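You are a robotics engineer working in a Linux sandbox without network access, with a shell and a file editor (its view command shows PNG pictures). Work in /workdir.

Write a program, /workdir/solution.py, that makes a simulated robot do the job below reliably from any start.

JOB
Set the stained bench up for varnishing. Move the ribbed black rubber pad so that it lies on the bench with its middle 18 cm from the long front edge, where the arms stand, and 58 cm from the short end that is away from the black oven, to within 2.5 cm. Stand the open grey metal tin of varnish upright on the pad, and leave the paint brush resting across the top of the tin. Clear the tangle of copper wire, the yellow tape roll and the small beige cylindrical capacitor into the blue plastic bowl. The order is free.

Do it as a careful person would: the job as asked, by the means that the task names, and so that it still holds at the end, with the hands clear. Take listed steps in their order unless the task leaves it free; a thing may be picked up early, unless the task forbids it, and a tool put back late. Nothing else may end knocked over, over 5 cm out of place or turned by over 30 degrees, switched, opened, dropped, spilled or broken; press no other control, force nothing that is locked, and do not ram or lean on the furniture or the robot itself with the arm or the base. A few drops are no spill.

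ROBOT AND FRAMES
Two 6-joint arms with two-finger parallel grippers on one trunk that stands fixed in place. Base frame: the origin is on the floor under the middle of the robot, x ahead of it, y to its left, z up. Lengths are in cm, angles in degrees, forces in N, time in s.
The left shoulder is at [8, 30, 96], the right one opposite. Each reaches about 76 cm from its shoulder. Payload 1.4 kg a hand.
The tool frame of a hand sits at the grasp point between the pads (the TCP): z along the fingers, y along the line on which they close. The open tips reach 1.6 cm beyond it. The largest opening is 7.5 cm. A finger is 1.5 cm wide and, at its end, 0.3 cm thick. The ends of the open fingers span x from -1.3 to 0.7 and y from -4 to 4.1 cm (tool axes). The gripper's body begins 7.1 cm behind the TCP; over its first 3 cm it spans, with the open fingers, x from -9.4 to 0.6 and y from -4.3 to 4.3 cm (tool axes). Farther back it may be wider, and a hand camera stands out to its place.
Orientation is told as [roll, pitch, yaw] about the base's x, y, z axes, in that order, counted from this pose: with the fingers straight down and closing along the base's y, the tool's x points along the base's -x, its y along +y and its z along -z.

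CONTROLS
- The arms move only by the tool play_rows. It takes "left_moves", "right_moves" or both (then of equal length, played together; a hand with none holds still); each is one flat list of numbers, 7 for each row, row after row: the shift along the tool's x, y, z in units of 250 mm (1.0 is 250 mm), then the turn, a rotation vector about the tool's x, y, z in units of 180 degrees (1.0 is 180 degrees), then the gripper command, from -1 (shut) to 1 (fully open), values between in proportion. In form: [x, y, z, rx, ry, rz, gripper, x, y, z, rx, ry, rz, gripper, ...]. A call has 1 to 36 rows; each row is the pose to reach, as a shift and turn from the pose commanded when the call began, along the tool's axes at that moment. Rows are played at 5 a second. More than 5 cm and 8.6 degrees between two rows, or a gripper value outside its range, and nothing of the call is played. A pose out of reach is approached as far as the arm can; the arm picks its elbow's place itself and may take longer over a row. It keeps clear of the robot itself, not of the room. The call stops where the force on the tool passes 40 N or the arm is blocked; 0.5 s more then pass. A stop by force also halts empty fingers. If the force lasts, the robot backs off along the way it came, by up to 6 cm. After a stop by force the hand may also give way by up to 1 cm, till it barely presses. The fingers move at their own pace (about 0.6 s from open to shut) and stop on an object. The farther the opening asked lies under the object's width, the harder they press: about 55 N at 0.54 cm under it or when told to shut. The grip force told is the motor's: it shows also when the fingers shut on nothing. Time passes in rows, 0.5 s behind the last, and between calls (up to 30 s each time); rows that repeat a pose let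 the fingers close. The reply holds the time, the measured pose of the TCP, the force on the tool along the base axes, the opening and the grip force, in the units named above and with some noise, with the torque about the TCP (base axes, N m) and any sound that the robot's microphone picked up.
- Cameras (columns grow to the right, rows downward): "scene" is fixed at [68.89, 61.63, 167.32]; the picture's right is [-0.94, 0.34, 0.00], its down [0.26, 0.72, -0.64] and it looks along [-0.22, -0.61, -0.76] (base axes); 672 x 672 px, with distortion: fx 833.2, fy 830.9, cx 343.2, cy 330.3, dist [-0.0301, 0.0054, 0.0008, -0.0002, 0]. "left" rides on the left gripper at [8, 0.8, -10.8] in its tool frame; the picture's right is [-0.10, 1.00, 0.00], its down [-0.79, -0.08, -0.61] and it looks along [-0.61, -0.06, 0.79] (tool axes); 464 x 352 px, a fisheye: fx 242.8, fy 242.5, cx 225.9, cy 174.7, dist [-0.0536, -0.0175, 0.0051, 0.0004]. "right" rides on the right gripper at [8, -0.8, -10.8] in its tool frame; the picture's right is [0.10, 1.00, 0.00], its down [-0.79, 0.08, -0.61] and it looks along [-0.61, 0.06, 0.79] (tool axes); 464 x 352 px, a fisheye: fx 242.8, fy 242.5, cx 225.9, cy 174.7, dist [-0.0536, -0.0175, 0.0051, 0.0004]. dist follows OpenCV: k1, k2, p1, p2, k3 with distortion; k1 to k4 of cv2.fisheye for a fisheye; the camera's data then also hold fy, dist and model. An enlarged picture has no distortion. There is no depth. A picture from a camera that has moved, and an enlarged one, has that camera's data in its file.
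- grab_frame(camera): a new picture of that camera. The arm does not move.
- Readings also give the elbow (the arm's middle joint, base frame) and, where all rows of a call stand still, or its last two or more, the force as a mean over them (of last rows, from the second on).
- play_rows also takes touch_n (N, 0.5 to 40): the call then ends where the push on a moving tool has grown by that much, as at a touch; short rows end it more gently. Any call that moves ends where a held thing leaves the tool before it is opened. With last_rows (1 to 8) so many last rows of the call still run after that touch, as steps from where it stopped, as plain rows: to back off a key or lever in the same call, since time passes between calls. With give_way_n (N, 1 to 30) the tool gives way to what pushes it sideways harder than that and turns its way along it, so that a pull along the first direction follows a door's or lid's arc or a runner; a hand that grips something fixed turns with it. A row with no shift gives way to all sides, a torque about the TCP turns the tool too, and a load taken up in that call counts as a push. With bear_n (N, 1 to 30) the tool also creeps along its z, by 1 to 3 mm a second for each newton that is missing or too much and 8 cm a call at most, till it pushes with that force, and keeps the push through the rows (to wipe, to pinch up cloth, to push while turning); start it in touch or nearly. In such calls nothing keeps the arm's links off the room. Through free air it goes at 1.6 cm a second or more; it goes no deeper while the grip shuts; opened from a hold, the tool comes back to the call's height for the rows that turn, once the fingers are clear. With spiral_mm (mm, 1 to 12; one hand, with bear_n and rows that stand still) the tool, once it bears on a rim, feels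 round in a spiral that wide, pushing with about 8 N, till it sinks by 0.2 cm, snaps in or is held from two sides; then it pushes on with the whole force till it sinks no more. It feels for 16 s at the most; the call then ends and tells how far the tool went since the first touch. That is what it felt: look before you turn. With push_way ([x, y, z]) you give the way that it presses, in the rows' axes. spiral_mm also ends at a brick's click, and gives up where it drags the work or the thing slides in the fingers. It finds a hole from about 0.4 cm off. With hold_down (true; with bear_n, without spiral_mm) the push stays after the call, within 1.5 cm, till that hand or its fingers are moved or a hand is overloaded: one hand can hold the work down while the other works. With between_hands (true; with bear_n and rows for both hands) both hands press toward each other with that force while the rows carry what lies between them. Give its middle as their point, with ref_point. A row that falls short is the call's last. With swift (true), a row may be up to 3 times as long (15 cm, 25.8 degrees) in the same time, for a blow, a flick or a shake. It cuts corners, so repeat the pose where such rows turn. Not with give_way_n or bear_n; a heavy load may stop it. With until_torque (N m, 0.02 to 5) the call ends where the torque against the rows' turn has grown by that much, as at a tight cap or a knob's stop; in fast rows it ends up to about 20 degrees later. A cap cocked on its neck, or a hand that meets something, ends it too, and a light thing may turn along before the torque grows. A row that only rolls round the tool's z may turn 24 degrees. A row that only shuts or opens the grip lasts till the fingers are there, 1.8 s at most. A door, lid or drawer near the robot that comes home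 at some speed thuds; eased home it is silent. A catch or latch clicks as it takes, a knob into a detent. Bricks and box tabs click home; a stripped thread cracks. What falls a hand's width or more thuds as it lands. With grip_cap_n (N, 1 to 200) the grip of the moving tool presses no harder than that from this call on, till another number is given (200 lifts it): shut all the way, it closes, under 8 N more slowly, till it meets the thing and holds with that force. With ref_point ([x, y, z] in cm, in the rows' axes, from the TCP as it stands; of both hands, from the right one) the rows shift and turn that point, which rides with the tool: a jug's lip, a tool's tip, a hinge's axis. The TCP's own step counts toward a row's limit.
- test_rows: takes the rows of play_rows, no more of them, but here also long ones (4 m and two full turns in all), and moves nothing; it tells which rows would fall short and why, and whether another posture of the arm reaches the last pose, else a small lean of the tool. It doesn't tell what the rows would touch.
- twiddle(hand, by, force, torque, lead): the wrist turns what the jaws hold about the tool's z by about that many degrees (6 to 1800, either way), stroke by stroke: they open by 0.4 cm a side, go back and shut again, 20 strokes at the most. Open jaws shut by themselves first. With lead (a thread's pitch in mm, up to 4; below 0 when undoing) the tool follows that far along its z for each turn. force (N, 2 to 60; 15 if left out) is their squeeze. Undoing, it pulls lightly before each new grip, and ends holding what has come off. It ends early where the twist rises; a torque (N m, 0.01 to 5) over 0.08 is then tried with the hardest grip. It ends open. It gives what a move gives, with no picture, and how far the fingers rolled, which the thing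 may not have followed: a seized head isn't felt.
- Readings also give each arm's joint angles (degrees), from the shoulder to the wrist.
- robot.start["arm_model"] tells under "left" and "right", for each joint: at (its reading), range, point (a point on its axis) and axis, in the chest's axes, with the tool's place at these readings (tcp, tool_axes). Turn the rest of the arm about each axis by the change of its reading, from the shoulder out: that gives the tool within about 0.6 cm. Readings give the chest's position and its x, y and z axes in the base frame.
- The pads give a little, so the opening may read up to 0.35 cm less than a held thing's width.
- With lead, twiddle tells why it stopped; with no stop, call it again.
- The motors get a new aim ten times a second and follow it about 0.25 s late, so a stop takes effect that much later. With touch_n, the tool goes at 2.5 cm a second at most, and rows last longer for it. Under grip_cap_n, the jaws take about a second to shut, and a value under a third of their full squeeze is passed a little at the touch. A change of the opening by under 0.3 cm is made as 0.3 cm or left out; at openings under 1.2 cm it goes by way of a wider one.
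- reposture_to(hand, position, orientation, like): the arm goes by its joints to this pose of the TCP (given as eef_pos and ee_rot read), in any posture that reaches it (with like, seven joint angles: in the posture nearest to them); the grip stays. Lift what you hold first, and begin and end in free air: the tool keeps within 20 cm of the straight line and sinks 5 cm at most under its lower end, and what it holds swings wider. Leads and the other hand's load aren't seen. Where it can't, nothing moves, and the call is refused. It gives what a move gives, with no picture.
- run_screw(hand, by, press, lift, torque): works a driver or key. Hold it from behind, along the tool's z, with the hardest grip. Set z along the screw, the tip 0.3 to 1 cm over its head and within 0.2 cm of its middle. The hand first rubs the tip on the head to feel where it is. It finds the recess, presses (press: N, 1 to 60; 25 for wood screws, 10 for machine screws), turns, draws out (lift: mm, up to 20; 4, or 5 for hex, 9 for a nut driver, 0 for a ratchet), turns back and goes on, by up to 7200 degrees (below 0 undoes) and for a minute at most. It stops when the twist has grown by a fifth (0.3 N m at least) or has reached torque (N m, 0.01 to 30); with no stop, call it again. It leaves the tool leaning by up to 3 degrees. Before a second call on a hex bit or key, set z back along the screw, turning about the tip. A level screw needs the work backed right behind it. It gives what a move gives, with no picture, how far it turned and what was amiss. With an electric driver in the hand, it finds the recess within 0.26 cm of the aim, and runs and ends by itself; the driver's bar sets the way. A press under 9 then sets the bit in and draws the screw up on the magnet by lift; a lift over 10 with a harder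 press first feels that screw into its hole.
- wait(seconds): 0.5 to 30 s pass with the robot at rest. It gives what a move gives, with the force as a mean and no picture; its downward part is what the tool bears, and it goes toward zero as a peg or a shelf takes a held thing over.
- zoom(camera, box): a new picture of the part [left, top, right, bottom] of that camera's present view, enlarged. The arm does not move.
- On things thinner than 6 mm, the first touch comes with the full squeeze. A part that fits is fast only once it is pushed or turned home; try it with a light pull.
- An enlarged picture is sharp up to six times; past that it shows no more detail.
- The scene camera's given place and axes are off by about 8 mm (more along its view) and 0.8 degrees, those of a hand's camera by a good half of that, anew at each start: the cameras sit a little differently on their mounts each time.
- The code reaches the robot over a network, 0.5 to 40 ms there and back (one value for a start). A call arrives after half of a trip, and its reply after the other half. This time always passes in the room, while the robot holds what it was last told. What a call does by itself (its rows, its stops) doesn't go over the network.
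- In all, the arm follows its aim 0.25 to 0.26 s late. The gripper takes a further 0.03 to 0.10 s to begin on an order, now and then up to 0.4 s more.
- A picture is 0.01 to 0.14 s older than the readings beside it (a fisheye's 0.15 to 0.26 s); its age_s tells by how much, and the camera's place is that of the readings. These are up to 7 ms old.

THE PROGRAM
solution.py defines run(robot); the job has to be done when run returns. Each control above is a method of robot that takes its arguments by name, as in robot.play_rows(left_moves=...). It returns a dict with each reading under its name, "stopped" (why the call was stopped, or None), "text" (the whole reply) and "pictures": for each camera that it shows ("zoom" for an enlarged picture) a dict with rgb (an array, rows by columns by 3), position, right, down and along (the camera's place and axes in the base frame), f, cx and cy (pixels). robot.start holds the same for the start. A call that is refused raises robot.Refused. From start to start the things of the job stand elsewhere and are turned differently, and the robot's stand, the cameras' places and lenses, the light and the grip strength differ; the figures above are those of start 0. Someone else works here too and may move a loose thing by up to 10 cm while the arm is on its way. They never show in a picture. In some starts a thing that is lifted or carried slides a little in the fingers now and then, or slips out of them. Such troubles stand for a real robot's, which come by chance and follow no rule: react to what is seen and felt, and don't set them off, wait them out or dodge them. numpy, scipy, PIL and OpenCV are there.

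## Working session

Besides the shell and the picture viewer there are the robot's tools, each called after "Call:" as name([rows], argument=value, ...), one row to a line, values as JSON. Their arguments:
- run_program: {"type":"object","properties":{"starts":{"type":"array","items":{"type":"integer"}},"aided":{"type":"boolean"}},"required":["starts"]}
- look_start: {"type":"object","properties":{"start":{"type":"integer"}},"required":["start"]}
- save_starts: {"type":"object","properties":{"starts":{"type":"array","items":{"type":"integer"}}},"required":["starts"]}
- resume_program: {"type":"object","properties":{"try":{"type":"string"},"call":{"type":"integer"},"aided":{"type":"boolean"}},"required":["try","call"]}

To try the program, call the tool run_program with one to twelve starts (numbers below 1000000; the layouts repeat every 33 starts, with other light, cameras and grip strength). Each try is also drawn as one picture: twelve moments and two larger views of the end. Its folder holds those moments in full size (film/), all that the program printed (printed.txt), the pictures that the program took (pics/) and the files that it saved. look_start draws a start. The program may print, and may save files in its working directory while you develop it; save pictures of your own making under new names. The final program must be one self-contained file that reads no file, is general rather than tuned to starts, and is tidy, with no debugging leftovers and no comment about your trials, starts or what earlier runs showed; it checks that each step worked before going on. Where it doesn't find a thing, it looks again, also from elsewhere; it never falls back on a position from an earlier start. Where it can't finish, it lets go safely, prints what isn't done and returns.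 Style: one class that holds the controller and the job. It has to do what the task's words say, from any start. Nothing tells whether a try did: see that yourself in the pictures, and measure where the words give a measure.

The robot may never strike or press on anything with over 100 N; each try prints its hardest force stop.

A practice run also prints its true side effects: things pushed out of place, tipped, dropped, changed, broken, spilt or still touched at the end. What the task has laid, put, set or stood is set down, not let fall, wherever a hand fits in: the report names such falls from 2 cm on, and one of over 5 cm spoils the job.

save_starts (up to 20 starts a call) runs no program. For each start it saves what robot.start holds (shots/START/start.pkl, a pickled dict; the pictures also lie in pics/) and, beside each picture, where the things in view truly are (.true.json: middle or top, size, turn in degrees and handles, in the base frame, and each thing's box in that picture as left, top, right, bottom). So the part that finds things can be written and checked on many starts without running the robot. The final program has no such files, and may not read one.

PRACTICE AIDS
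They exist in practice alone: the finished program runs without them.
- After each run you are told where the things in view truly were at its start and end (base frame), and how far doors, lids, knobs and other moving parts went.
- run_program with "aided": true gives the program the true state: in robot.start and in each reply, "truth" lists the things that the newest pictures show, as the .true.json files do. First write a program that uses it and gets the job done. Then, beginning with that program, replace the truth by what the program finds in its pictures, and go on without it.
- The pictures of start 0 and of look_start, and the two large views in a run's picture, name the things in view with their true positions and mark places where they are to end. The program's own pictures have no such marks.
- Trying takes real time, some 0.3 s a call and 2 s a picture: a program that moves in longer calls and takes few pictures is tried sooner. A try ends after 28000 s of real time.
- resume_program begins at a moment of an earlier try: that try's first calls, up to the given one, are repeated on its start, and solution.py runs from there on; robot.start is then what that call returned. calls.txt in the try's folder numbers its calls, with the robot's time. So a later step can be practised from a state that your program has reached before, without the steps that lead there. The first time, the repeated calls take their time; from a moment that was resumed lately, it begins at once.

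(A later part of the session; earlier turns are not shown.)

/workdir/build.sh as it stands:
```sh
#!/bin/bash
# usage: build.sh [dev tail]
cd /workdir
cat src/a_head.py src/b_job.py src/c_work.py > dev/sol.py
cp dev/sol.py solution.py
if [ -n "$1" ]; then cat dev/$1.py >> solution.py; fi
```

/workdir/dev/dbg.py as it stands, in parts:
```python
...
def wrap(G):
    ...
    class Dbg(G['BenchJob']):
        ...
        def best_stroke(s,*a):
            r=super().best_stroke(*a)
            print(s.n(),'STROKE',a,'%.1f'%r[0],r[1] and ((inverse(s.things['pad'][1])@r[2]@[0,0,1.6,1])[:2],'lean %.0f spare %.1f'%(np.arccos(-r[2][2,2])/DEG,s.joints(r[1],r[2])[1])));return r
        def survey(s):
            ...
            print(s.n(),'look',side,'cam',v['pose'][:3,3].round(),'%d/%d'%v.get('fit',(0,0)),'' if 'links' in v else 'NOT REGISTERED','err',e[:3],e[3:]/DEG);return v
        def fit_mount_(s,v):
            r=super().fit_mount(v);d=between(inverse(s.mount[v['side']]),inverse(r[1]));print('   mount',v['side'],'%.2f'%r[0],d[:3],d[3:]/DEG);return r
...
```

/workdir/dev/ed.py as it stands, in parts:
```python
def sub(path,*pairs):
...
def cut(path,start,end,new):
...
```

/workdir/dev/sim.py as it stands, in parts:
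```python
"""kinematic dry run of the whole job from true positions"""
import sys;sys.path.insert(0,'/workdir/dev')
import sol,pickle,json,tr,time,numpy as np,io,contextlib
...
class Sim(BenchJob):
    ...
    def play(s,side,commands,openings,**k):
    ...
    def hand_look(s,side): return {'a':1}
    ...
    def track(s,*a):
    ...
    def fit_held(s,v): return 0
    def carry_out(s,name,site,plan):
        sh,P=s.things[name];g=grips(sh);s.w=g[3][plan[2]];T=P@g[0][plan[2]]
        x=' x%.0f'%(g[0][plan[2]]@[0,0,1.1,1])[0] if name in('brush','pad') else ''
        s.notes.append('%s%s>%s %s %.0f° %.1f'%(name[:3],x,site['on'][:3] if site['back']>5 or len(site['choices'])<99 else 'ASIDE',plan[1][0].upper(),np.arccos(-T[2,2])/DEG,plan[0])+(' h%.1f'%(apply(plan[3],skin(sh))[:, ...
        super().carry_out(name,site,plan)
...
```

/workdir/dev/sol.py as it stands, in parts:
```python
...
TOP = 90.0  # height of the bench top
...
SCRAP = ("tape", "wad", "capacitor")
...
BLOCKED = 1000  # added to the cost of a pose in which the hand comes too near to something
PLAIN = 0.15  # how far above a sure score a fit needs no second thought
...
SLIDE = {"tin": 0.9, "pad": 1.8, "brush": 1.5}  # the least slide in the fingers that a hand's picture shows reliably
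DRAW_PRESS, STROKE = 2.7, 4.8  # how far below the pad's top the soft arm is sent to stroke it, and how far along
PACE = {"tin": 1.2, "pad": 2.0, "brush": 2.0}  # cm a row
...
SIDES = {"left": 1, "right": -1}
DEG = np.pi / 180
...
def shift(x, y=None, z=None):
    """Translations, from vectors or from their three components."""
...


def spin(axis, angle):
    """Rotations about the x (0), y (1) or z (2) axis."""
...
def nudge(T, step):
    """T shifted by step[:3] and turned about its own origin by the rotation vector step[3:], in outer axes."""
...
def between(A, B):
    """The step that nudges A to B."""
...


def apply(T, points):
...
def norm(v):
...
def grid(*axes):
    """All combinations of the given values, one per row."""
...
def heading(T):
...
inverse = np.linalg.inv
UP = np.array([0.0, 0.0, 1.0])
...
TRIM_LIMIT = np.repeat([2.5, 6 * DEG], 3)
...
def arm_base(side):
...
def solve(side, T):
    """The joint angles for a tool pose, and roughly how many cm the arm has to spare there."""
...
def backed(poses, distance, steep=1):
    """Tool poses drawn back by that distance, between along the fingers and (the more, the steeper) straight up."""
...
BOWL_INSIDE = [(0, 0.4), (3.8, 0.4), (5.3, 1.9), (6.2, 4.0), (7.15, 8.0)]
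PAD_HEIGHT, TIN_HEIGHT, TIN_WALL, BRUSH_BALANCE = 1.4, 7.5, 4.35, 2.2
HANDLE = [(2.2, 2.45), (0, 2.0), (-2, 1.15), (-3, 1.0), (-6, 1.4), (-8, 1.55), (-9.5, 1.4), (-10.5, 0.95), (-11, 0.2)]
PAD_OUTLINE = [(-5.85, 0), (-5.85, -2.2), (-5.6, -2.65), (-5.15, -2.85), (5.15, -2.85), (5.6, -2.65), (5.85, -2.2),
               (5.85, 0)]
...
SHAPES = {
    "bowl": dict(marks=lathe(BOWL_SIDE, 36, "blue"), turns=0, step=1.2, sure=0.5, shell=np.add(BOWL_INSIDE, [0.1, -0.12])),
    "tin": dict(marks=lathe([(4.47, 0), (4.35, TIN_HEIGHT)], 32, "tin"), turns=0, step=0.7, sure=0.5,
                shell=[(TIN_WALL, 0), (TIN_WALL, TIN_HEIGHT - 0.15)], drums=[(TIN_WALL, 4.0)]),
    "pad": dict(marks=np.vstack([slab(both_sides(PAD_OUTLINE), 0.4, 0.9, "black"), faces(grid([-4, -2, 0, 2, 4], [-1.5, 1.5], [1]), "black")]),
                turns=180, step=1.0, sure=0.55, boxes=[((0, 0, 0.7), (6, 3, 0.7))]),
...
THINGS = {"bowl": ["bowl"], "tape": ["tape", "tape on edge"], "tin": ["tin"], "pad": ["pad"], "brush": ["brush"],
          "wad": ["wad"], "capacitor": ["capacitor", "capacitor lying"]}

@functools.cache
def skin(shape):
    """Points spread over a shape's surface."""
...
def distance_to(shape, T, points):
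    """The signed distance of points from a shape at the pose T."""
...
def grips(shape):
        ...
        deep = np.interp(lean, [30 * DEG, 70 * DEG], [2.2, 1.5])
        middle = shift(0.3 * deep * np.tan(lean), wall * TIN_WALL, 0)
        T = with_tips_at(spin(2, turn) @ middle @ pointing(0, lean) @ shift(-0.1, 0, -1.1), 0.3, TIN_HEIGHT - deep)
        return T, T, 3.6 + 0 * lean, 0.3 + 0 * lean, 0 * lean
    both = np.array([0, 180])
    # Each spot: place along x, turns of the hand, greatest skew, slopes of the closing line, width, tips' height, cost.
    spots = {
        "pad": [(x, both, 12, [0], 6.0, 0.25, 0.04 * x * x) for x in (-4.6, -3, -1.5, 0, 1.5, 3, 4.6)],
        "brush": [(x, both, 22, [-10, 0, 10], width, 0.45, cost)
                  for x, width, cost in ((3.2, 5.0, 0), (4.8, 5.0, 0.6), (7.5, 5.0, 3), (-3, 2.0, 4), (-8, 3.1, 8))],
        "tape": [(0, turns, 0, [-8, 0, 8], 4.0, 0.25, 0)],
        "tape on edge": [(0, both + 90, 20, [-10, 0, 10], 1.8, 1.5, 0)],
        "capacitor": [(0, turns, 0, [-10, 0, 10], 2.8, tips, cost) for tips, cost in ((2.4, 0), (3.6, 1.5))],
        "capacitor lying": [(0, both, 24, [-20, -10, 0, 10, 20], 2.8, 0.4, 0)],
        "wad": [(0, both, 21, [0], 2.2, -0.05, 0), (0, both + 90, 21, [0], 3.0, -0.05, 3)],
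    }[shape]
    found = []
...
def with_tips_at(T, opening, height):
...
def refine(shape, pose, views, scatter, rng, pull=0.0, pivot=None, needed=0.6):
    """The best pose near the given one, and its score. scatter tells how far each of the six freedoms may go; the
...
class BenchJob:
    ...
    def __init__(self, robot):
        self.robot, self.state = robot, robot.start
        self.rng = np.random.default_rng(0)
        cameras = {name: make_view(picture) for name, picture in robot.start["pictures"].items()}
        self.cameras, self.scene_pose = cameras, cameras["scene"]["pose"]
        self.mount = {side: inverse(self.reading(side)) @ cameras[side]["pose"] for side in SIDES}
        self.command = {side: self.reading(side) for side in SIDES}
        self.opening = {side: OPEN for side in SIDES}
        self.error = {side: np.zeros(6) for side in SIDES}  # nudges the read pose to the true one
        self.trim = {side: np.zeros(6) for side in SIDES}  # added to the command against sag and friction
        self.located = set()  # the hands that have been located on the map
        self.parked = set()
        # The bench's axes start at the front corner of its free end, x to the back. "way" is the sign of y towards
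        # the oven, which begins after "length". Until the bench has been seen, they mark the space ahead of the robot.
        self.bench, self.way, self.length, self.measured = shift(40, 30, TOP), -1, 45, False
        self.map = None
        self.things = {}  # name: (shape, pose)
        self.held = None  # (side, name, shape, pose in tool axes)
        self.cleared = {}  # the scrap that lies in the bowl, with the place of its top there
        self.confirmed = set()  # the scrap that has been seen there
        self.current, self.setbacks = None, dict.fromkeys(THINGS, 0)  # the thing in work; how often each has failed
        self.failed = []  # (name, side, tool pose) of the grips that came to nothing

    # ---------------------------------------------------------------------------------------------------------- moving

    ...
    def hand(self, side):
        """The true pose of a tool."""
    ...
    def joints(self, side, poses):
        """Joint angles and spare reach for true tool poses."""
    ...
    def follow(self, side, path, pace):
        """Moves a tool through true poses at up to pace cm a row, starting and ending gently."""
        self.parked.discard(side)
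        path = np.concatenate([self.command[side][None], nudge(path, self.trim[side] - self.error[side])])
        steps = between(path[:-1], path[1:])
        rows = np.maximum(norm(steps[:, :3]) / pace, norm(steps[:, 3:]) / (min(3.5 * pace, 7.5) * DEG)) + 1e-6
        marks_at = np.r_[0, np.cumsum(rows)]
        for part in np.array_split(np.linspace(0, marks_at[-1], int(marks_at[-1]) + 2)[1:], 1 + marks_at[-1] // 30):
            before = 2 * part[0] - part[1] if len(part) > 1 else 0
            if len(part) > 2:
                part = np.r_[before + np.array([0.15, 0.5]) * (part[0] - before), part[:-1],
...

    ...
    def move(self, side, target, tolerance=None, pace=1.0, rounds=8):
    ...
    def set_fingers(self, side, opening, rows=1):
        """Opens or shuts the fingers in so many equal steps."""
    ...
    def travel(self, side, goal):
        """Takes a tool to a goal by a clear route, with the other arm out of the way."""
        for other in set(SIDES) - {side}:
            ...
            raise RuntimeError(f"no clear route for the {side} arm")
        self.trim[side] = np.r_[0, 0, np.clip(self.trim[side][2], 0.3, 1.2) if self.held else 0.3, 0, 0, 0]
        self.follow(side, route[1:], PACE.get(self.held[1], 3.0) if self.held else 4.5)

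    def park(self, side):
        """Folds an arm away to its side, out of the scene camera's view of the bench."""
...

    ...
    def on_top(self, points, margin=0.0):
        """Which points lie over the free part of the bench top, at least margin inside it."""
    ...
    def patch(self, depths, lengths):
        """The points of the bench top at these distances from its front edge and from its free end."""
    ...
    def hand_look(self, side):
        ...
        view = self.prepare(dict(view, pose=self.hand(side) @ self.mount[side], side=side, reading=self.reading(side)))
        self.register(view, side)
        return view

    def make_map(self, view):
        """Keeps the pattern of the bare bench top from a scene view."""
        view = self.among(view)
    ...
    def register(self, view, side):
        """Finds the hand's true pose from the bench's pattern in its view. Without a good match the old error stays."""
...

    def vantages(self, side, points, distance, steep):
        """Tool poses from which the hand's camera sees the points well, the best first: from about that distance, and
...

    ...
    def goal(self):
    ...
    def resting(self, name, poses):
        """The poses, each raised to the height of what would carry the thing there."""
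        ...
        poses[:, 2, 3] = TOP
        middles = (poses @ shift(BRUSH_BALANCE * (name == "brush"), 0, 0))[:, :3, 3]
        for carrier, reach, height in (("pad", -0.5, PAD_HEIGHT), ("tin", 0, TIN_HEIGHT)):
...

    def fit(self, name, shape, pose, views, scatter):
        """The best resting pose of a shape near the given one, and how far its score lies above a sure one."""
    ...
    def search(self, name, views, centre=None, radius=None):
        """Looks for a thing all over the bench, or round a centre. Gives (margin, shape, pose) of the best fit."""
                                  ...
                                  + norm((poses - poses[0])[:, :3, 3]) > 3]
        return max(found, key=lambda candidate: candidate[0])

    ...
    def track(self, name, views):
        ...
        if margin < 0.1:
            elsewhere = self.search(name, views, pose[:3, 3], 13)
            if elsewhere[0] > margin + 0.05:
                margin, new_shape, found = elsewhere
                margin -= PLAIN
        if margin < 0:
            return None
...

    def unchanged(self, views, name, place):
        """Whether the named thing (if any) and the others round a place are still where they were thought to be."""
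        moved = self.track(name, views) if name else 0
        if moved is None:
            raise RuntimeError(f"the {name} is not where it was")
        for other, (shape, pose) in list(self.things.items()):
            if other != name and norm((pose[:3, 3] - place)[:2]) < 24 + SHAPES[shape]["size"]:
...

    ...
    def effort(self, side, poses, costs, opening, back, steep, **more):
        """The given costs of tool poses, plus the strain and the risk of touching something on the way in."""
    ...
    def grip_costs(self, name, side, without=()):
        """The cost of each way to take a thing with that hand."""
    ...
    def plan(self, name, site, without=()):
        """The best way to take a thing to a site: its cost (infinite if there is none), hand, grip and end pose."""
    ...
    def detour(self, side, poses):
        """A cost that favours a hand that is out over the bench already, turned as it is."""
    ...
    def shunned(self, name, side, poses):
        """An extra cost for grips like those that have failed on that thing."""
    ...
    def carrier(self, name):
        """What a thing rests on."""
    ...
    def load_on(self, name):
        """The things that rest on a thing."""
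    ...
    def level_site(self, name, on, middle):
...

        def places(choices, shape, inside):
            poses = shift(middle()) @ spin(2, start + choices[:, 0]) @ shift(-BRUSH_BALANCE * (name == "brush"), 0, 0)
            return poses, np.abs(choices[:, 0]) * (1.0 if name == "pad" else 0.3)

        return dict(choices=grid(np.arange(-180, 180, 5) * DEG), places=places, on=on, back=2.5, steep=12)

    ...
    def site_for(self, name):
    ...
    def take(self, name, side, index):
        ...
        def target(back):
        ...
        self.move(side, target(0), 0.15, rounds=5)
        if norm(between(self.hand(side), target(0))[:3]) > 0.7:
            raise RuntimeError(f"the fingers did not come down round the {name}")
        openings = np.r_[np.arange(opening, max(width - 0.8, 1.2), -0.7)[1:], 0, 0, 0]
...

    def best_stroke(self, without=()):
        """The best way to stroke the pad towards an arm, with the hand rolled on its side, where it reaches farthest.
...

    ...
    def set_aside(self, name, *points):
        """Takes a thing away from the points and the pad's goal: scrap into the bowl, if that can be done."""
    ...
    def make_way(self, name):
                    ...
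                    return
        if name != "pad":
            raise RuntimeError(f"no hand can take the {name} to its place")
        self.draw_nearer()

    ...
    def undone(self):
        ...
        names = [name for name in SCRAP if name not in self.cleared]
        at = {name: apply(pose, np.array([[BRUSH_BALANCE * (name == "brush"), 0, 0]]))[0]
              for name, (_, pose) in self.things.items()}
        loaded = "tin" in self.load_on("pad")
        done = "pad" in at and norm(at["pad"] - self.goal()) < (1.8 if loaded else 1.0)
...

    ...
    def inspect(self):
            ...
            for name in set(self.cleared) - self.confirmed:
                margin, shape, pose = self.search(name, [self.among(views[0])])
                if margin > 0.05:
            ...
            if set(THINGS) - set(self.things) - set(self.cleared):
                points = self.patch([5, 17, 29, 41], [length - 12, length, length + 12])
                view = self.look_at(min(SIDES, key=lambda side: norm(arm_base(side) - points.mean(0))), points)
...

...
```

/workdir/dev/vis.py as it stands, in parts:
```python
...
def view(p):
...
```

```bash
cd /workdir && cat dev/ed.py && grep -h "search wad" runs/02[01]*/out.txt runs/01[89]*/out.txt | awk '{print $4}' | sort -n | tr '\n' ' '; cat > dev/e1.py <<'E'
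import sys;sys.path.insert(0,'/workdir/dev')
from ed import *
sub(A,'''(x, both, 22, [-10, 0, 10], width, 0.45, cost)''','''(x, both, 22, np.array([-25, 0, 25]) / width, width, 0.25, cost)''')
sub(A,'''PAD_HEIGHT, TIN_HEIGHT, TIN_WALL, BRUSH_BALANCE = 1.4, 7.5, 4.35, 2.2
''','''PAD_HEIGHT, TIN_HEIGHT, TIN_WALL, BRUSH_BALANCE = 1.4, 7.5, 4.35, 2.2
FLAT = {"pad": PAD_HEIGHT, "brush": 1.6, "tape": 1.8, "wad": 1.0}  # the heights of the shapes that a finger can draw
''')
sub(A,'''how far below the pad's top the soft arm is sent to stroke it''','''how far below a thing's top the soft arm is sent to stroke it''')
sub(A,'''@functools.cache
def skin(shape):''','''def balance(name):
    """The point of a thing's underside on which it balances, as a pose in its own axes."""
    return shift(BRUSH_BALANCE * (name == "brush"), 0, 0)


@functools.cache
def skin(shape):''')

sub(B,'''        self.failed = []  # (name, side, tool pose) of the grips that came to nothing
''','''        self.failed = []  # (name, side, tool pose) of the grips that came to nothing
        self.refuted = []  # (name, place) where a close look did not show the thing
''')
sub(B,'''        path = np.concatenate([self.command[side][None], nudge(path, self.trim[side] - self.error[side])])
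''','''        trimmed = nudge(path, np.linspace(self.trim[side], 0, 5)[:, None] - self.error[side])
        most = np.vstack([solve(side, trimmed[:-1])[1] > 0.1, np.ones(len(path))]).argmax(0)  # of the trim within reach
        path = np.concatenate([self.command[side][None], trimmed[most, np.arange(len(path))]])
''')
cut(B,'''        self.trim[side] = np.r_[0, 0, np.clip(self.trim[side][2], 0.3, 1.2)''','''    def park(''','''        if not self.held:
            self.trim[side] = np.r_[0.3 * UP, np.zeros(3)]
            self.follow(side, route[1:], 4.5)
            return
        self.trim[side] = np.r_[max(self.trim[side][2], 0.3) * UP, self.trim[side][3:]]
        length = np.cumsum(norm(np.diff(route[:, :3, 3], axis=0)))
        for leg in np.split(route[1:], np.unique(np.searchsorted(length, np.arange(6, length[-1] - 4, 9)) + 1)):
            if len(leg):
                self.follow(side, leg, PACE.get(self.held[1], 3.0))
                sag = between(self.hand(side), leg[-1]) * [0, 0, 0.8, 0.6, 0.6, 0.6]
                self.trim[side] = np.clip(self.trim[side] + sag, -TRIM_LIMIT, TRIM_LIMIT)

''')
sub(B,'''        self.register(view, side)
        return view
''','''        self.register(view, side)
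        if "links" not in view:
            self.register_by_things(view, side)
        return view
''')
sub(B,'''    def vantages(self''','''    def register_by_things(self, view, side):
        """Where a view shows too little of the bench top: corrects the hand's place by the plainest large thing."""
        fits = [(0.1, np.zeros(6))]
        for name, (shape, pose) in self.things.items():
            if name not in SCRAP and norm((pose - self.hand(side))[:3, 3]) < 25:
                found, rating = refine(shape, pose, [self.among(view, name)], [0.6] * 3 + [0] * 3, self.rng, 0.005)
                fits.append((rating - SHAPES[shape]["sure"], between(found, pose)))
        self.error[side] = self.error[side] + max(fits, key=lambda fit: fit[0])[1]
        view["pose"] = self.hand(side) @ self.mount[side]

    def vantages(self''')
sub(B,'''        middles = (poses @ shift(BRUSH_BALANCE * (name == "brush"), 0, 0))[:, :3, 3]''','''        middles = (poses @ balance(name))[:, :3, 3]''')
cut(B,'''        return max(found, key=lambda candidate: candidate[0])''',None,'''        return max(found, key=lambda candidate: self.credit(name, *candidate))

    def doubted(self, name, pose):
        return any(other == name and norm(place - pose[:3, 3]) < 2.5 for other, place in self.refuted)

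    def credit(self, name, margin, shape, pose):
        """A fit's margin; next to nothing of it counts where a close look has not borne the fit out."""
        return 0.02 * margin if margin > 0 and self.doubted(name, pose) else margin

    def find_all(self, views):
        """Finds each thing that is not in the bowl: plainly at its known place, or else anywhere on the bench."""
        for name in THINGS:
            if name not in self.cleared:
                among = [self.among(view, name) for view in views]
                best = -1, None, None
                if name in self.things:
                    shape, pose = self.things[name]
                    found, margin = self.fit(name, shape, self.resting(name, pose[None])[0], among, 0.8)
                    hidden = margin < 0.05 and self.load_on(name)
                    best = (0.1, shape, pose) if hidden else (margin, shape, found)
                if self.credit(name, *best) < PLAIN:
                    rival = self.search(name, among)
                    far = best[0] > 0 and rival[0] > 0 and norm((rival[2] - best[2])[:3, 3]) > 12
                    lead = 0 if best[0] > 0 and self.doubted(name, best[2]) else 0.1 if far else 0.02
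                    best = rival if self.credit(name, *rival) > self.credit(name, *best) + lead else best
                self.things.pop(name, None)
                if best[0] > 0:
                    self.things[name] = best[1:]
        for name, (shape, pose) in self.things.items():
            self.things[name] = shape, self.resting(name, pose[None])[0]
''')

sub(C,'''            elsewhere = self.search(name, views, pose[:3, 3], 13)
            if elsewhere[0] > margin + 0.05:
                margin, new_shape, found = elsewhere
                margin -= PLAIN
''','''            rival, rival_shape, there = self.search(name, views, pose[:3, 3], 13)
            rival -= PLAIN * (rival_shape != shape or norm((there - pose)[:3, 3]) > 2)
            if rival > margin:
                margin, new_shape, found = rival, rival_shape, there
''')
sub(C,'''        if moved is None:
            raise RuntimeError(f"the {name} is not where it was")''','''        if moved is None:
            self.refuted.append((name, self.things[name][1][:3, 3]))
            raise RuntimeError(f"the {name} is not where it was")''')
sub(C,'''spin(2, start + choices[:, 0]) @ shift(-BRUSH_BALANCE * (name == "brush"), 0, 0)''','''spin(2, start + choices[:, 0]) @ inverse(balance(name))''')
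sub(C,'''        at = {name: apply(pose, np.array([[BRUSH_BALANCE * (name == "brush"), 0, 0]]))[0]
              for name, (_, pose) in self.things.items()}
''','''        at = {name: (pose @ balance(name))[:3, 3] for name, (_, pose) in self.things.items()}
''')
sub(C,'''        if norm(between(self.hand(side), target(0))[:3]) > 0.7:
''','''        if norm(between(self.hand(side), target(0))[:3] * [1, 1, 0.6 if name == "wad" else 0.8]) > 0.7:
''')
sub(C,'''        return dict(choices=grid(np.arange(-180, 180, 5) * DEG), places=places, on=on, back=2.5, steep=12)''','''        return dict(choices=grid(np.arange(-180, 180, 5) * DEG), places=places, on=on, back=3.0, steep=12)''')
cut(C,'''    def best_stroke(''','''    def carry_out(''','''    def best_stroke(self, name, without=()):
        """The best way to stroke a flat thing towards an arm, with the hand rolled on its side, where it reaches farthest.
        Gives its cost (infinite if there is none), the hand, the tool's pose on the thing and the stroke's direction."""
        (shape, pose), plans = self.things[name], [(np.inf, None, None, None)]
        middle, slide = (pose @ balance(name))[:3, 3], 3 if name == "pad" else STROKE + 1
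        near, aside, turn, lean, roll = grid(np.r_[-1.5:4:0.5, 4:6.1:0.25], [0, -1.2, 1.2], range(-30, 31, 10),
                                             range(40, 69, 2), [-90, 90]).T
        for side, bend in itertools.product(SIDES, (0, -20, 20)):
            away = middle - arm_base(side)
            axes = shift(middle) @ spin(2, np.arctan2(away[1], away[0]) + bend * DEG)
            pull, spots = -axes[:3, 0], axes @ shift(-near, aside, 0)
            touch, pressed = (with_tips_at(spots @ spin(2, turn * DEG) @ spin(1, np.pi - angle * DEG) @ spin(2, roll * DEG)
                                           @ shift(0, 0, -1.6), 0.6, TOP + FLAT[shape]) for angle in (lean, lean + 4))
            trail = spots[:, None, :3, 3] + np.arange(-0.75, 5, 0.25)[:, None] * pull + 0.7 * UP
            under, spare = distance_to(shape, pose, trail) < -0.1, self.joints(side, touch)[1]
            usable = under[:, 0] & (under.sum(1) > 3) & (spare > 0.3)
            drawn = apply(pose, skin(shape)) + slide * pull
            gaps = [distance_to(*thing, drawn).min() for other, thing in self.things.items() if other not in (name, *without)]
            if usable.any() and min(gaps, default=1) > 0.3 and self.on_top(middle[None] + slide * pull, 5).all():
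                costs = 0.03 * (abs(bend) + np.abs(turn)) + 0.4 * np.abs(aside) + 12 * np.exp(-under.sum(1) / 10)
                costs += np.interp(spare, [0.3, 0.9, 1.7], [7, 2, 0])
                costs += self.shunned(name, side, touch) + self.detour(side, touch)
                for poses in (shift(0.6 * pull) @ pressed, shift(STROKE * pull - 0.8 * UP) @ touch):
                    costs[usable] += self.effort(side, poses[usable], 0, 0, 3, 3, close=("bench", name), without=without)
                best = np.argmin(np.where(usable, costs, np.inf))
                plans += [(costs[best], side, touch[best], pull)] if costs[best] < BLOCKED / 2 else []
        return min(plans, key=lambda plan: plan[0])

    def draw_nearer(self, name):
        """Brings a flat thing within reach of a grip. The fingertips slide on it, so this takes several quick strokes."""
        for _ in range(14):
            _, side, touch, pull = self.best_stroke(name)
            if side is None:
                self.clear_for_stroke(name)
                break
            shape, pose = self.things[name]
            self.travel(side, backed(touch, 3, 3))
            self.set_fingers(side, 0)
            if not self.unchanged([self.hand_look(side)], name, pose[:3, 3]):
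                break
            touch, pose = shift(self.things[name][1][:3, 3] - pose[:3, 3]) @ touch, self.things[name][1]
            if self.joints(side, touch)[1] < 0.2:
                continue
            self.move(side, shift(0.6 * UP) @ touch, 0.25, rounds=4)
            self.move(side, shift(DRAW_PRESS * (0.3 * pull - UP)) @ touch)
            self.play(side, shift(np.outer([0.5, 1], STROKE * pull)) @ self.command[side], np.zeros(2))
            self.move(side, shift(STROKE * pull + 4 * UP) @ touch, pace=2)
            self.things[name] = shape, shift((1 if name == "pad" else STROKE) * pull) @ pose
            if self.track(name, [self.hand_look(side)]) is None:
                raise RuntimeError(f"the {name} is lost from sight")
            if (self.things[name][1] - pose)[:3, 3] @ pull < 0.3:
                self.failed.append((name, side, touch))
            if self.things[name][0] != shape or self.grip_costs(name, side).min() < 3.5:
                break

    def clear_for_stroke(self, name):
        """Sets aside what is most in the way of an arm that stretches out to a thing."""
        others = set(self.things) - {name, "bowl"}
        _, side, touch, _ = self.best_stroke(name, others)
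        line = np.linspace(arm_base(side or "left"), self.things[name][1][:3, 3], 16)
        gaps = {other: distance_to(*self.things[other], line).min() for other in others if not self.load_on(other)}
        if side is None or not gaps or not self.set_aside(min(gaps, key=gaps.get), *line):
            raise RuntimeError(f"the {name} is out of reach")

''')
sub(C,'''        if name != "pad":
            raise RuntimeError(f"no hand can take the {name} to its place")
        self.draw_nearer()''','''        if shape not in FLAT or self.carrier(name) != "bench":
            raise RuntimeError(f"no hand can take the {name} to its place")
        self.draw_nearer(name)''')
cut(C,'''                margin, shape, pose = self.search(name, [self.among(views[0])])''','''                points = self.patch([5, 17''','''                found = self.search(name, [self.among(views[0])])
                if self.credit(name, *found) > (0.2 if name == "wad" else 0.05):
                    self.things[name] = found[1:]
                    del self.cleared[name]
        for length in self.rng.permutation(np.arange(self.length - 15, 10, -20)):
            sure = {name for name, (_, pose) in self.things.items() if not self.doubted(name, pose)}
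            if set(THINGS) - sure - set(self.cleared):
''')
E
python dev/e1.py && ./build.sh rec && cat dev/sim.py | head -70
```

```text
def sub(path,*pairs):
    s=open(path).read()
    for a,b in zip(pairs[::2],pairs[1::2]):
        assert s.count(a)==1,(s.count(a),a)
        s=s.replace(a,b)
    open(path,'w').write(s)
def cut(path,start,end,new):
    s=open(path).read();assert s.count(start)==1,(s.count(start),start)
    i=s.index(start);j=s.index(end,i+1) if end else len(s)
    open(path,'w').write(s[:i]+new+s[j:])
A,B,C='/workdir/src/a_head.py','/workdir/src/b_job.py','/workdir/src/c_work.py'
-0.18 -0.17 -0.17 -0.16 0.14 0.15 0.15 0.15 0.86 0.95 0.95 0.95 0.95 0.95 0.95 0.95 0.95 """kinematic dry run of the whole job from true positions"""
import sys;sys.path.insert(0,'/workdir/dev')
import sol,pickle,json,tr,time,numpy as np,io,contextlib
from sol import *
np.set_printoptions(precision=1,suppress=True,linewidth=200)
def truth(i):
    T={}
    for k in (i,i+33,i-33):
        for c in ['scene','left','right']:
            try:
                for a,b in tr.poses(json.load(open(f'/workdir/shots/{k}/pics/000_{c}.true.json'))['things']).items(): T.setdefault(a,b)
            except FileNotFoundError: pass
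    T.setdefault('bowl',shift(*{5:(52,-8),13:(55,-10),24:(56,-12)}.get(i,(50,-20)),90))
    return T
class Rob:
    Refused=ZeroDivisionError
class Sim(BenchJob):
    def __init__(s,i,seed=None):
        r=Rob();r.start=pickle.load(open(f'/workdir/shots/{i}/start.pkl','rb'));super().__init__(r);s.state=dict(s.state)
        T=truth(i);s.bench=T['bench'];s.length=94.5;s.measured=True;s.map={'a':1};s.located=set(SIDES);s.notes=[];s.minroom=9
        s.things={n:(n,T[n]) for n in THINGS};s.at={x:s.reading(x) for x in SIDES}
        s.error={'left':np.r_[-.3,.8,-.65,np.array([1.9,2.5,-.6])*DEG],'right':np.r_[.1,-.2,-.7,np.array([-1,2,-1.3])*DEG]}
        if seed is not None:
            g=np.random.default_rng(seed+100*i)
            for _ in range(200):
                n=list(THINGS)[g.integers(7)];a=g.uniform(0,6.3);P=shift(*(g.uniform(5,10)*np.array([np.cos(a),np.sin(a),0])))@T[n];pts=apply(P,skin(n))
                if s.on_top(pts,1).all() and all(distance_to(m,T[m],pts).min()>1 and distance_to(n,P,apply(T[m],skin(m))).min()>1 for m in THINGS if m!=n):
                    s.things[n]=n,P;s.notes.append('[%s %s]'%(n,P[:2,3]));break
        for x in SIDES: s.at[x]=forward(x,np.r_[SIDES[x]*90*DEG,FOLDED,0,0])[0];s.command[x]=s.at[x];s.parked.add(x)
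    def reading(s,side): return s.at[side] if hasattr(s,'at') else super().reading(side)
    def play(s,side,commands,openings,**k):
        commands=nudge(commands,-s.trim[side])
        sp=solve(side,commands)[1].min()
        if sp<-.5: s.notes.append('REACH%.1f'%sp)
        s.at[side]=commands[-1];s.command[side]=nudge(commands[-1],s.trim[side]);s.opening[side]=openings[-1]
        if k.get('grip_cap_n'): s.state[side+'_gripper_width']=s.w
        elif not(s.held and openings[-1]==0): s.state[side+'_gripper_width']=openings[-1]
    def settle(s,*a,**k): pass
    def survey(s): pass
    def inspect(s):
        for x in SIDES: s.park(x)
    def hand_look(s,side): return {'a':1}
    def scene_look(s,*a): return {'a':1}
    def track(s,*a):
        s.nn=getattr(s,'nn',0);return 0
    def fit_held(s,v): return 0
    def carry_out(s,name,site,plan):
        sh,P=s.things[name];g=grips(sh);s.w=g[3][plan[2]];T=P@g[0][plan[2]]
        x=' x%.0f'%(g[0][plan[2]]@[0,0,1.1,1])[0] if name in('brush','pad') else ''
        s.notes.append('%s%s>%s %s %.0f° %.1f'%(name[:3],x,site['on'][:3] if site['back']>5 or len(site['choices'])<99 else 'ASIDE',plan[1][0].upper(),np.arccos(-T[2,2])/DEG,plan[0])+(' h%.1f'%(apply(plan[3],skin(sh))[:,2].min()-90.4) if site['on']=='bowl' else ''))
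        super().carry_out(name,site,plan)
    def draw_nearer(s):
        a=s.things['pad'][1];super().draw_nearer();s.notes.append('DRAW %s'%(s.things['pad'][1]-a)[:2,3])
def go(a):
    i,seed=a;t=time.time();J=Sim(i,seed);f=io.StringIO()
    with contextlib.redirect_stdout(f): J.work()
    msg=[l for l in f.getvalue().split('\n') if l and 'is set up' not in l]
    return '%2d %3.0fs %s%s'%(i,time.time()-t,' | '.join(J.notes),'\n      !! '+'; '.join(dict.fromkeys(msg)) if msg else '')
if __name__=='__main__':
    from multiprocessing import Pool
    L=eval(sys.argv[1]);seeds=eval(sys.argv[2]) if len(sys.argv)>2 else [None]
    with Pool(2) as p:
        for r in p.imap(go,[(i,x) for x in seeds for i in L]): print(r,flush=True)
```

```bash
cd /workdir && python - <<'E'
import sys;sys.path.insert(0,'/workdir/dev')
from ed import *
sub(C,'(0.2 if name == "wad" else 0.05)','(0.4 if name == "wad" else 0.05)')
sub('dev/sim.py','''    def draw_nearer(s):
        a=s.things['pad'][1];super().draw_nearer();s.notes.append('DRAW %s'%(s.things['pad'][1]-a)[:2,3])''','''    def draw_nearer(s,n):
        a=s.things[n][1];super().draw_nearer(n);s.notes.append('DRAW %s %s'%(n,(s.things[n][1]-a)[:2,3]))''')
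sub('dev/sim.py',"""    return '%2d %3.0fs %s%s'%(i,time.time()-t,' | '.join(J.notes),""","""    notes=J.notes if msg or os.environ.get('FULL') else [x for x in J.notes if x[0] in '[DR' or 'ASIDE' in x]
    return '%2d %3.0fs %s%s'%(i,time.time()-t,' | '.join(notes),""","import sol,pickle,","import os,sol,pickle,")
sub('dev/dbg.py',"inverse(s.things['pad'][1])","inverse(s.things[a[0]][1])")
sub('dev/dbg.py',"""        def fit_mount_(""","""        def register_by_things(s,v,side):
            e=s.error[side];super().register_by_things(v,side);print('     by things',(s.error[side]-e)[:3])
        def fit_mount_(""")
E
./build.sh rec; OMP_NUM_THREADS=1 timeout 570 python dev/sim.py "range(33)"
```

```text
 0  41s 
 1  56s 
 2 115s DRAW pad [-13.3   4.1] | tin>ASIDE L 30° 1.8
 3  56s 
 4  60s 
 5  62s 
 6  57s tin>ASIDE L 36° 2.1
 7  43s DRAW pad [-3.  -0.4]
 8  55s 
 9  35s 
10  52s 
11 103s DRAW pad [-8.7  1.9]
12  62s tin>ASIDE L 36° 3.4 | DRAW pad [0. 0.] | DRAW pad [-5.9  1.3]
13  55s 
14  58s 
15  46s 
16  63s 
17  45s 
18  39s 
```

```bash
cd /workdir && OMP_NUM_THREADS=1 timeout 575 python dev/sim.py "range(19,33)"
```

```text
19  50s 
20  64s 
21  48s 
22  44s 
23  50s 
24  49s 
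25  51s 
26  47s 
27  50s 
28  52s 
29  55s 
30  88s DRAW pad [-8.5  2.2]
31  57s 
32 132s DRAW pad [-13.5   3.7] | DRAW pad [-5.8  1.6]
```

```bash
cd /workdir && cat > dev/t35.py <<'E'
from sim import *
for i in (2,32,11,30):
    J=Sim(i);P=J.things['pad'][1]
    print(i,{n:(p[:2,3].round().tolist(),round(heading(p)/DEG)) for n,(s,p) in J.things.items() if n not in SCRAP},J.goal())
    for n in SCRAP: J.things.pop(n)
    _,side,touch,pull=J.best_stroke('pad',('tin',));print(side,pull)
    for d in range(0,20,2):
        J.things['pad']='pad',shift(d*pull)@P
        print('  ',d,'%.1f'%norm((J.things['pad'][1][:3,3]-arm_base(side))[:2]),['%.1f'%J.grip_costs('pad',s,w).min() for s in SIDES for w in((),('tin','brush'))],'%.1f'%J.plan('pad',J.site_for('pad'))[0],end=';')
    print()
E
python dev/t35.py
```

```text
2 {'bowl': ([48.0, -24.0], 114), 'tin': ([50.0, 6.0], -96), 'pad': ([80.0, 5.0], 180), 'brush': ([46.0, 33.0], -150)} [52.8  2.  90. ]
left [-0.9  0.3 -0. ]
   0 77.6 ['inf', 'inf', 'inf', 'inf'] inf;   2 75.6 ['inf', 'inf', 'inf', 'inf'] inf;   4 73.6 ['inf', 'inf', 'inf', 'inf'] inf;   6 71.6 ['inf', '6.0', 'inf', 'inf'] inf;   8 69.6 ['inf', '3.6', 'inf', 'inf'] inf;   10 67.6 ['inf', '2.6', 'inf', 'inf'] inf;   12 65.6 ['inf', '2.0', 'inf', 'inf'] inf;   14 63.6 ['inf', '1.6', 'inf', 'inf'] inf;   16 61.6 ['inf', '1.3', 'inf', '7.5'] inf;   18 59.6 ['6.5', '1.2', 'inf', '6.9'] inf;
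32 {'bowl': ([52.0, 6.0], 31), 'tin': ([68.0, 39.0], 61), 'pad': ([71.0, 12.0], 180), 'brush': ([39.0, 40.0], 10)} [47.8 27.  90. ]
left [-1.   0.3 -0. ]
   0 67.2 ['inf', 'inf', 'inf', 'inf'] inf;   2 65.2 ['inf', 'inf', 'inf', 'inf'] inf;   4 63.2 ['inf', 'inf', 'inf', 'inf'] inf;   6 61.2 ['inf', 'inf', 'inf', 'inf'] inf;   8 59.2 ['6.0', '6.0', 'inf', 'inf'] 8.1;   10 57.2 ['6.3', '6.3', 'inf', 'inf'] 7.2;   12 55.2 ['inf', 'inf', 'inf', 'inf'] inf;   14 53.2 ['inf', 'inf', 'inf', 'inf'] inf;   16 51.2 ['inf', 'inf', 'inf', 'inf'] inf;   18 49.2 ['6.1', '6.1', 'inf', 'inf'] 8.2;
11 {'bowl': ([62.0, -5.0], 71), 'tin': ([65.0, 22.0], -109), 'pad': ([80.0, 8.0], 180), 'brush': ([54.0, 41.0], 168)} [52.8 12.  90. ]
left [-1.   0.3 -0. ]
   0 77.6 ['inf', 'inf', 'inf', 'inf'] inf;   2 75.6 ['inf', 'inf', 'inf', 'inf'] inf;   4 73.6 ['inf', 'inf', 'inf', 'inf'] inf;   6 71.6 ['5.8', '5.6', 'inf', 'inf'] 9.8;   8 69.6 ['3.6', '3.5', 'inf', 'inf'] 5.7;   10 67.6 ['3.5', '2.5', 'inf', 'inf'] 5.0;   12 65.6 ['3.6', '1.9', 'inf', 'inf'] 5.7;   14 63.6 ['3.0', '1.6', 'inf', 'inf'] 4.3;   16 61.6 ['2.3', '1.3', 'inf', 'inf'] 3.3;   18 59.6 ['1.7', '1.1', 'inf', 'inf'] 2.4;
30 {'bowl': ([62.0, -11.0], -171), 'tin': ([57.0, 22.0], -71), 'pad': ([81.0, 10.0], 180), 'brush': ([57.0, 44.0], -125)} [52.8 12.  90. ]
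left [-1.   0.3 -0. ]
   0 77.6 ['inf', 'inf', 'inf', 'inf'] inf;   2 75.6 ['inf', 'inf', 'inf', 'inf'] inf;   4 73.6 ['inf', 'inf', 'inf', 'inf'] inf;   6 71.6 ['5.8', '5.6', 'inf', 'inf'] 9.8;   8 69.6 ['3.5', '3.4', 'inf', 'inf'] 5.6;   10 67.6 ['3.2', '2.5', 'inf', 'inf'] 4.9;   12 65.6 ['3.2', '1.9', 'inf', 'inf'] 5.3;   14 63.6 ['3.8', '1.5', 'inf', 'inf'] 5.9;   16 61.6 ['4.6', '1.3', 'inf', 'inf'] 8.0;   18 59.6 ['inf', '1.1', 'inf', 'inf'] inf;
```

```bash
cd /workdir && python - <<'E'
import sys;sys.path.insert(0,'/workdir/dev')
from ed import *
sub(C,'''        for _ in range(14):
            _, side, touch, pull = self.best_stroke(name)''','''        cost = np.inf
        for _ in range(14):
            _, side, touch, pull = self.best_stroke(name)''',
'''            if self.things[name][0] != shape or self.grip_costs(name, side).min() < 3.5:
                break''','''            before, cost = cost, self.grip_costs(name, side, set(self.things) - {name, "bowl"}).min()
            if self.things[name][0] != shape or cost < 3.5 or before <= cost < np.inf:
                break''')
E
./build.sh rec; ls runs | sed 's/.*start//' | sort -n | uniq | tr '\n' ' '
```

```text
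0 1 2 3 5 7 8 12 14 23 30 100 
```

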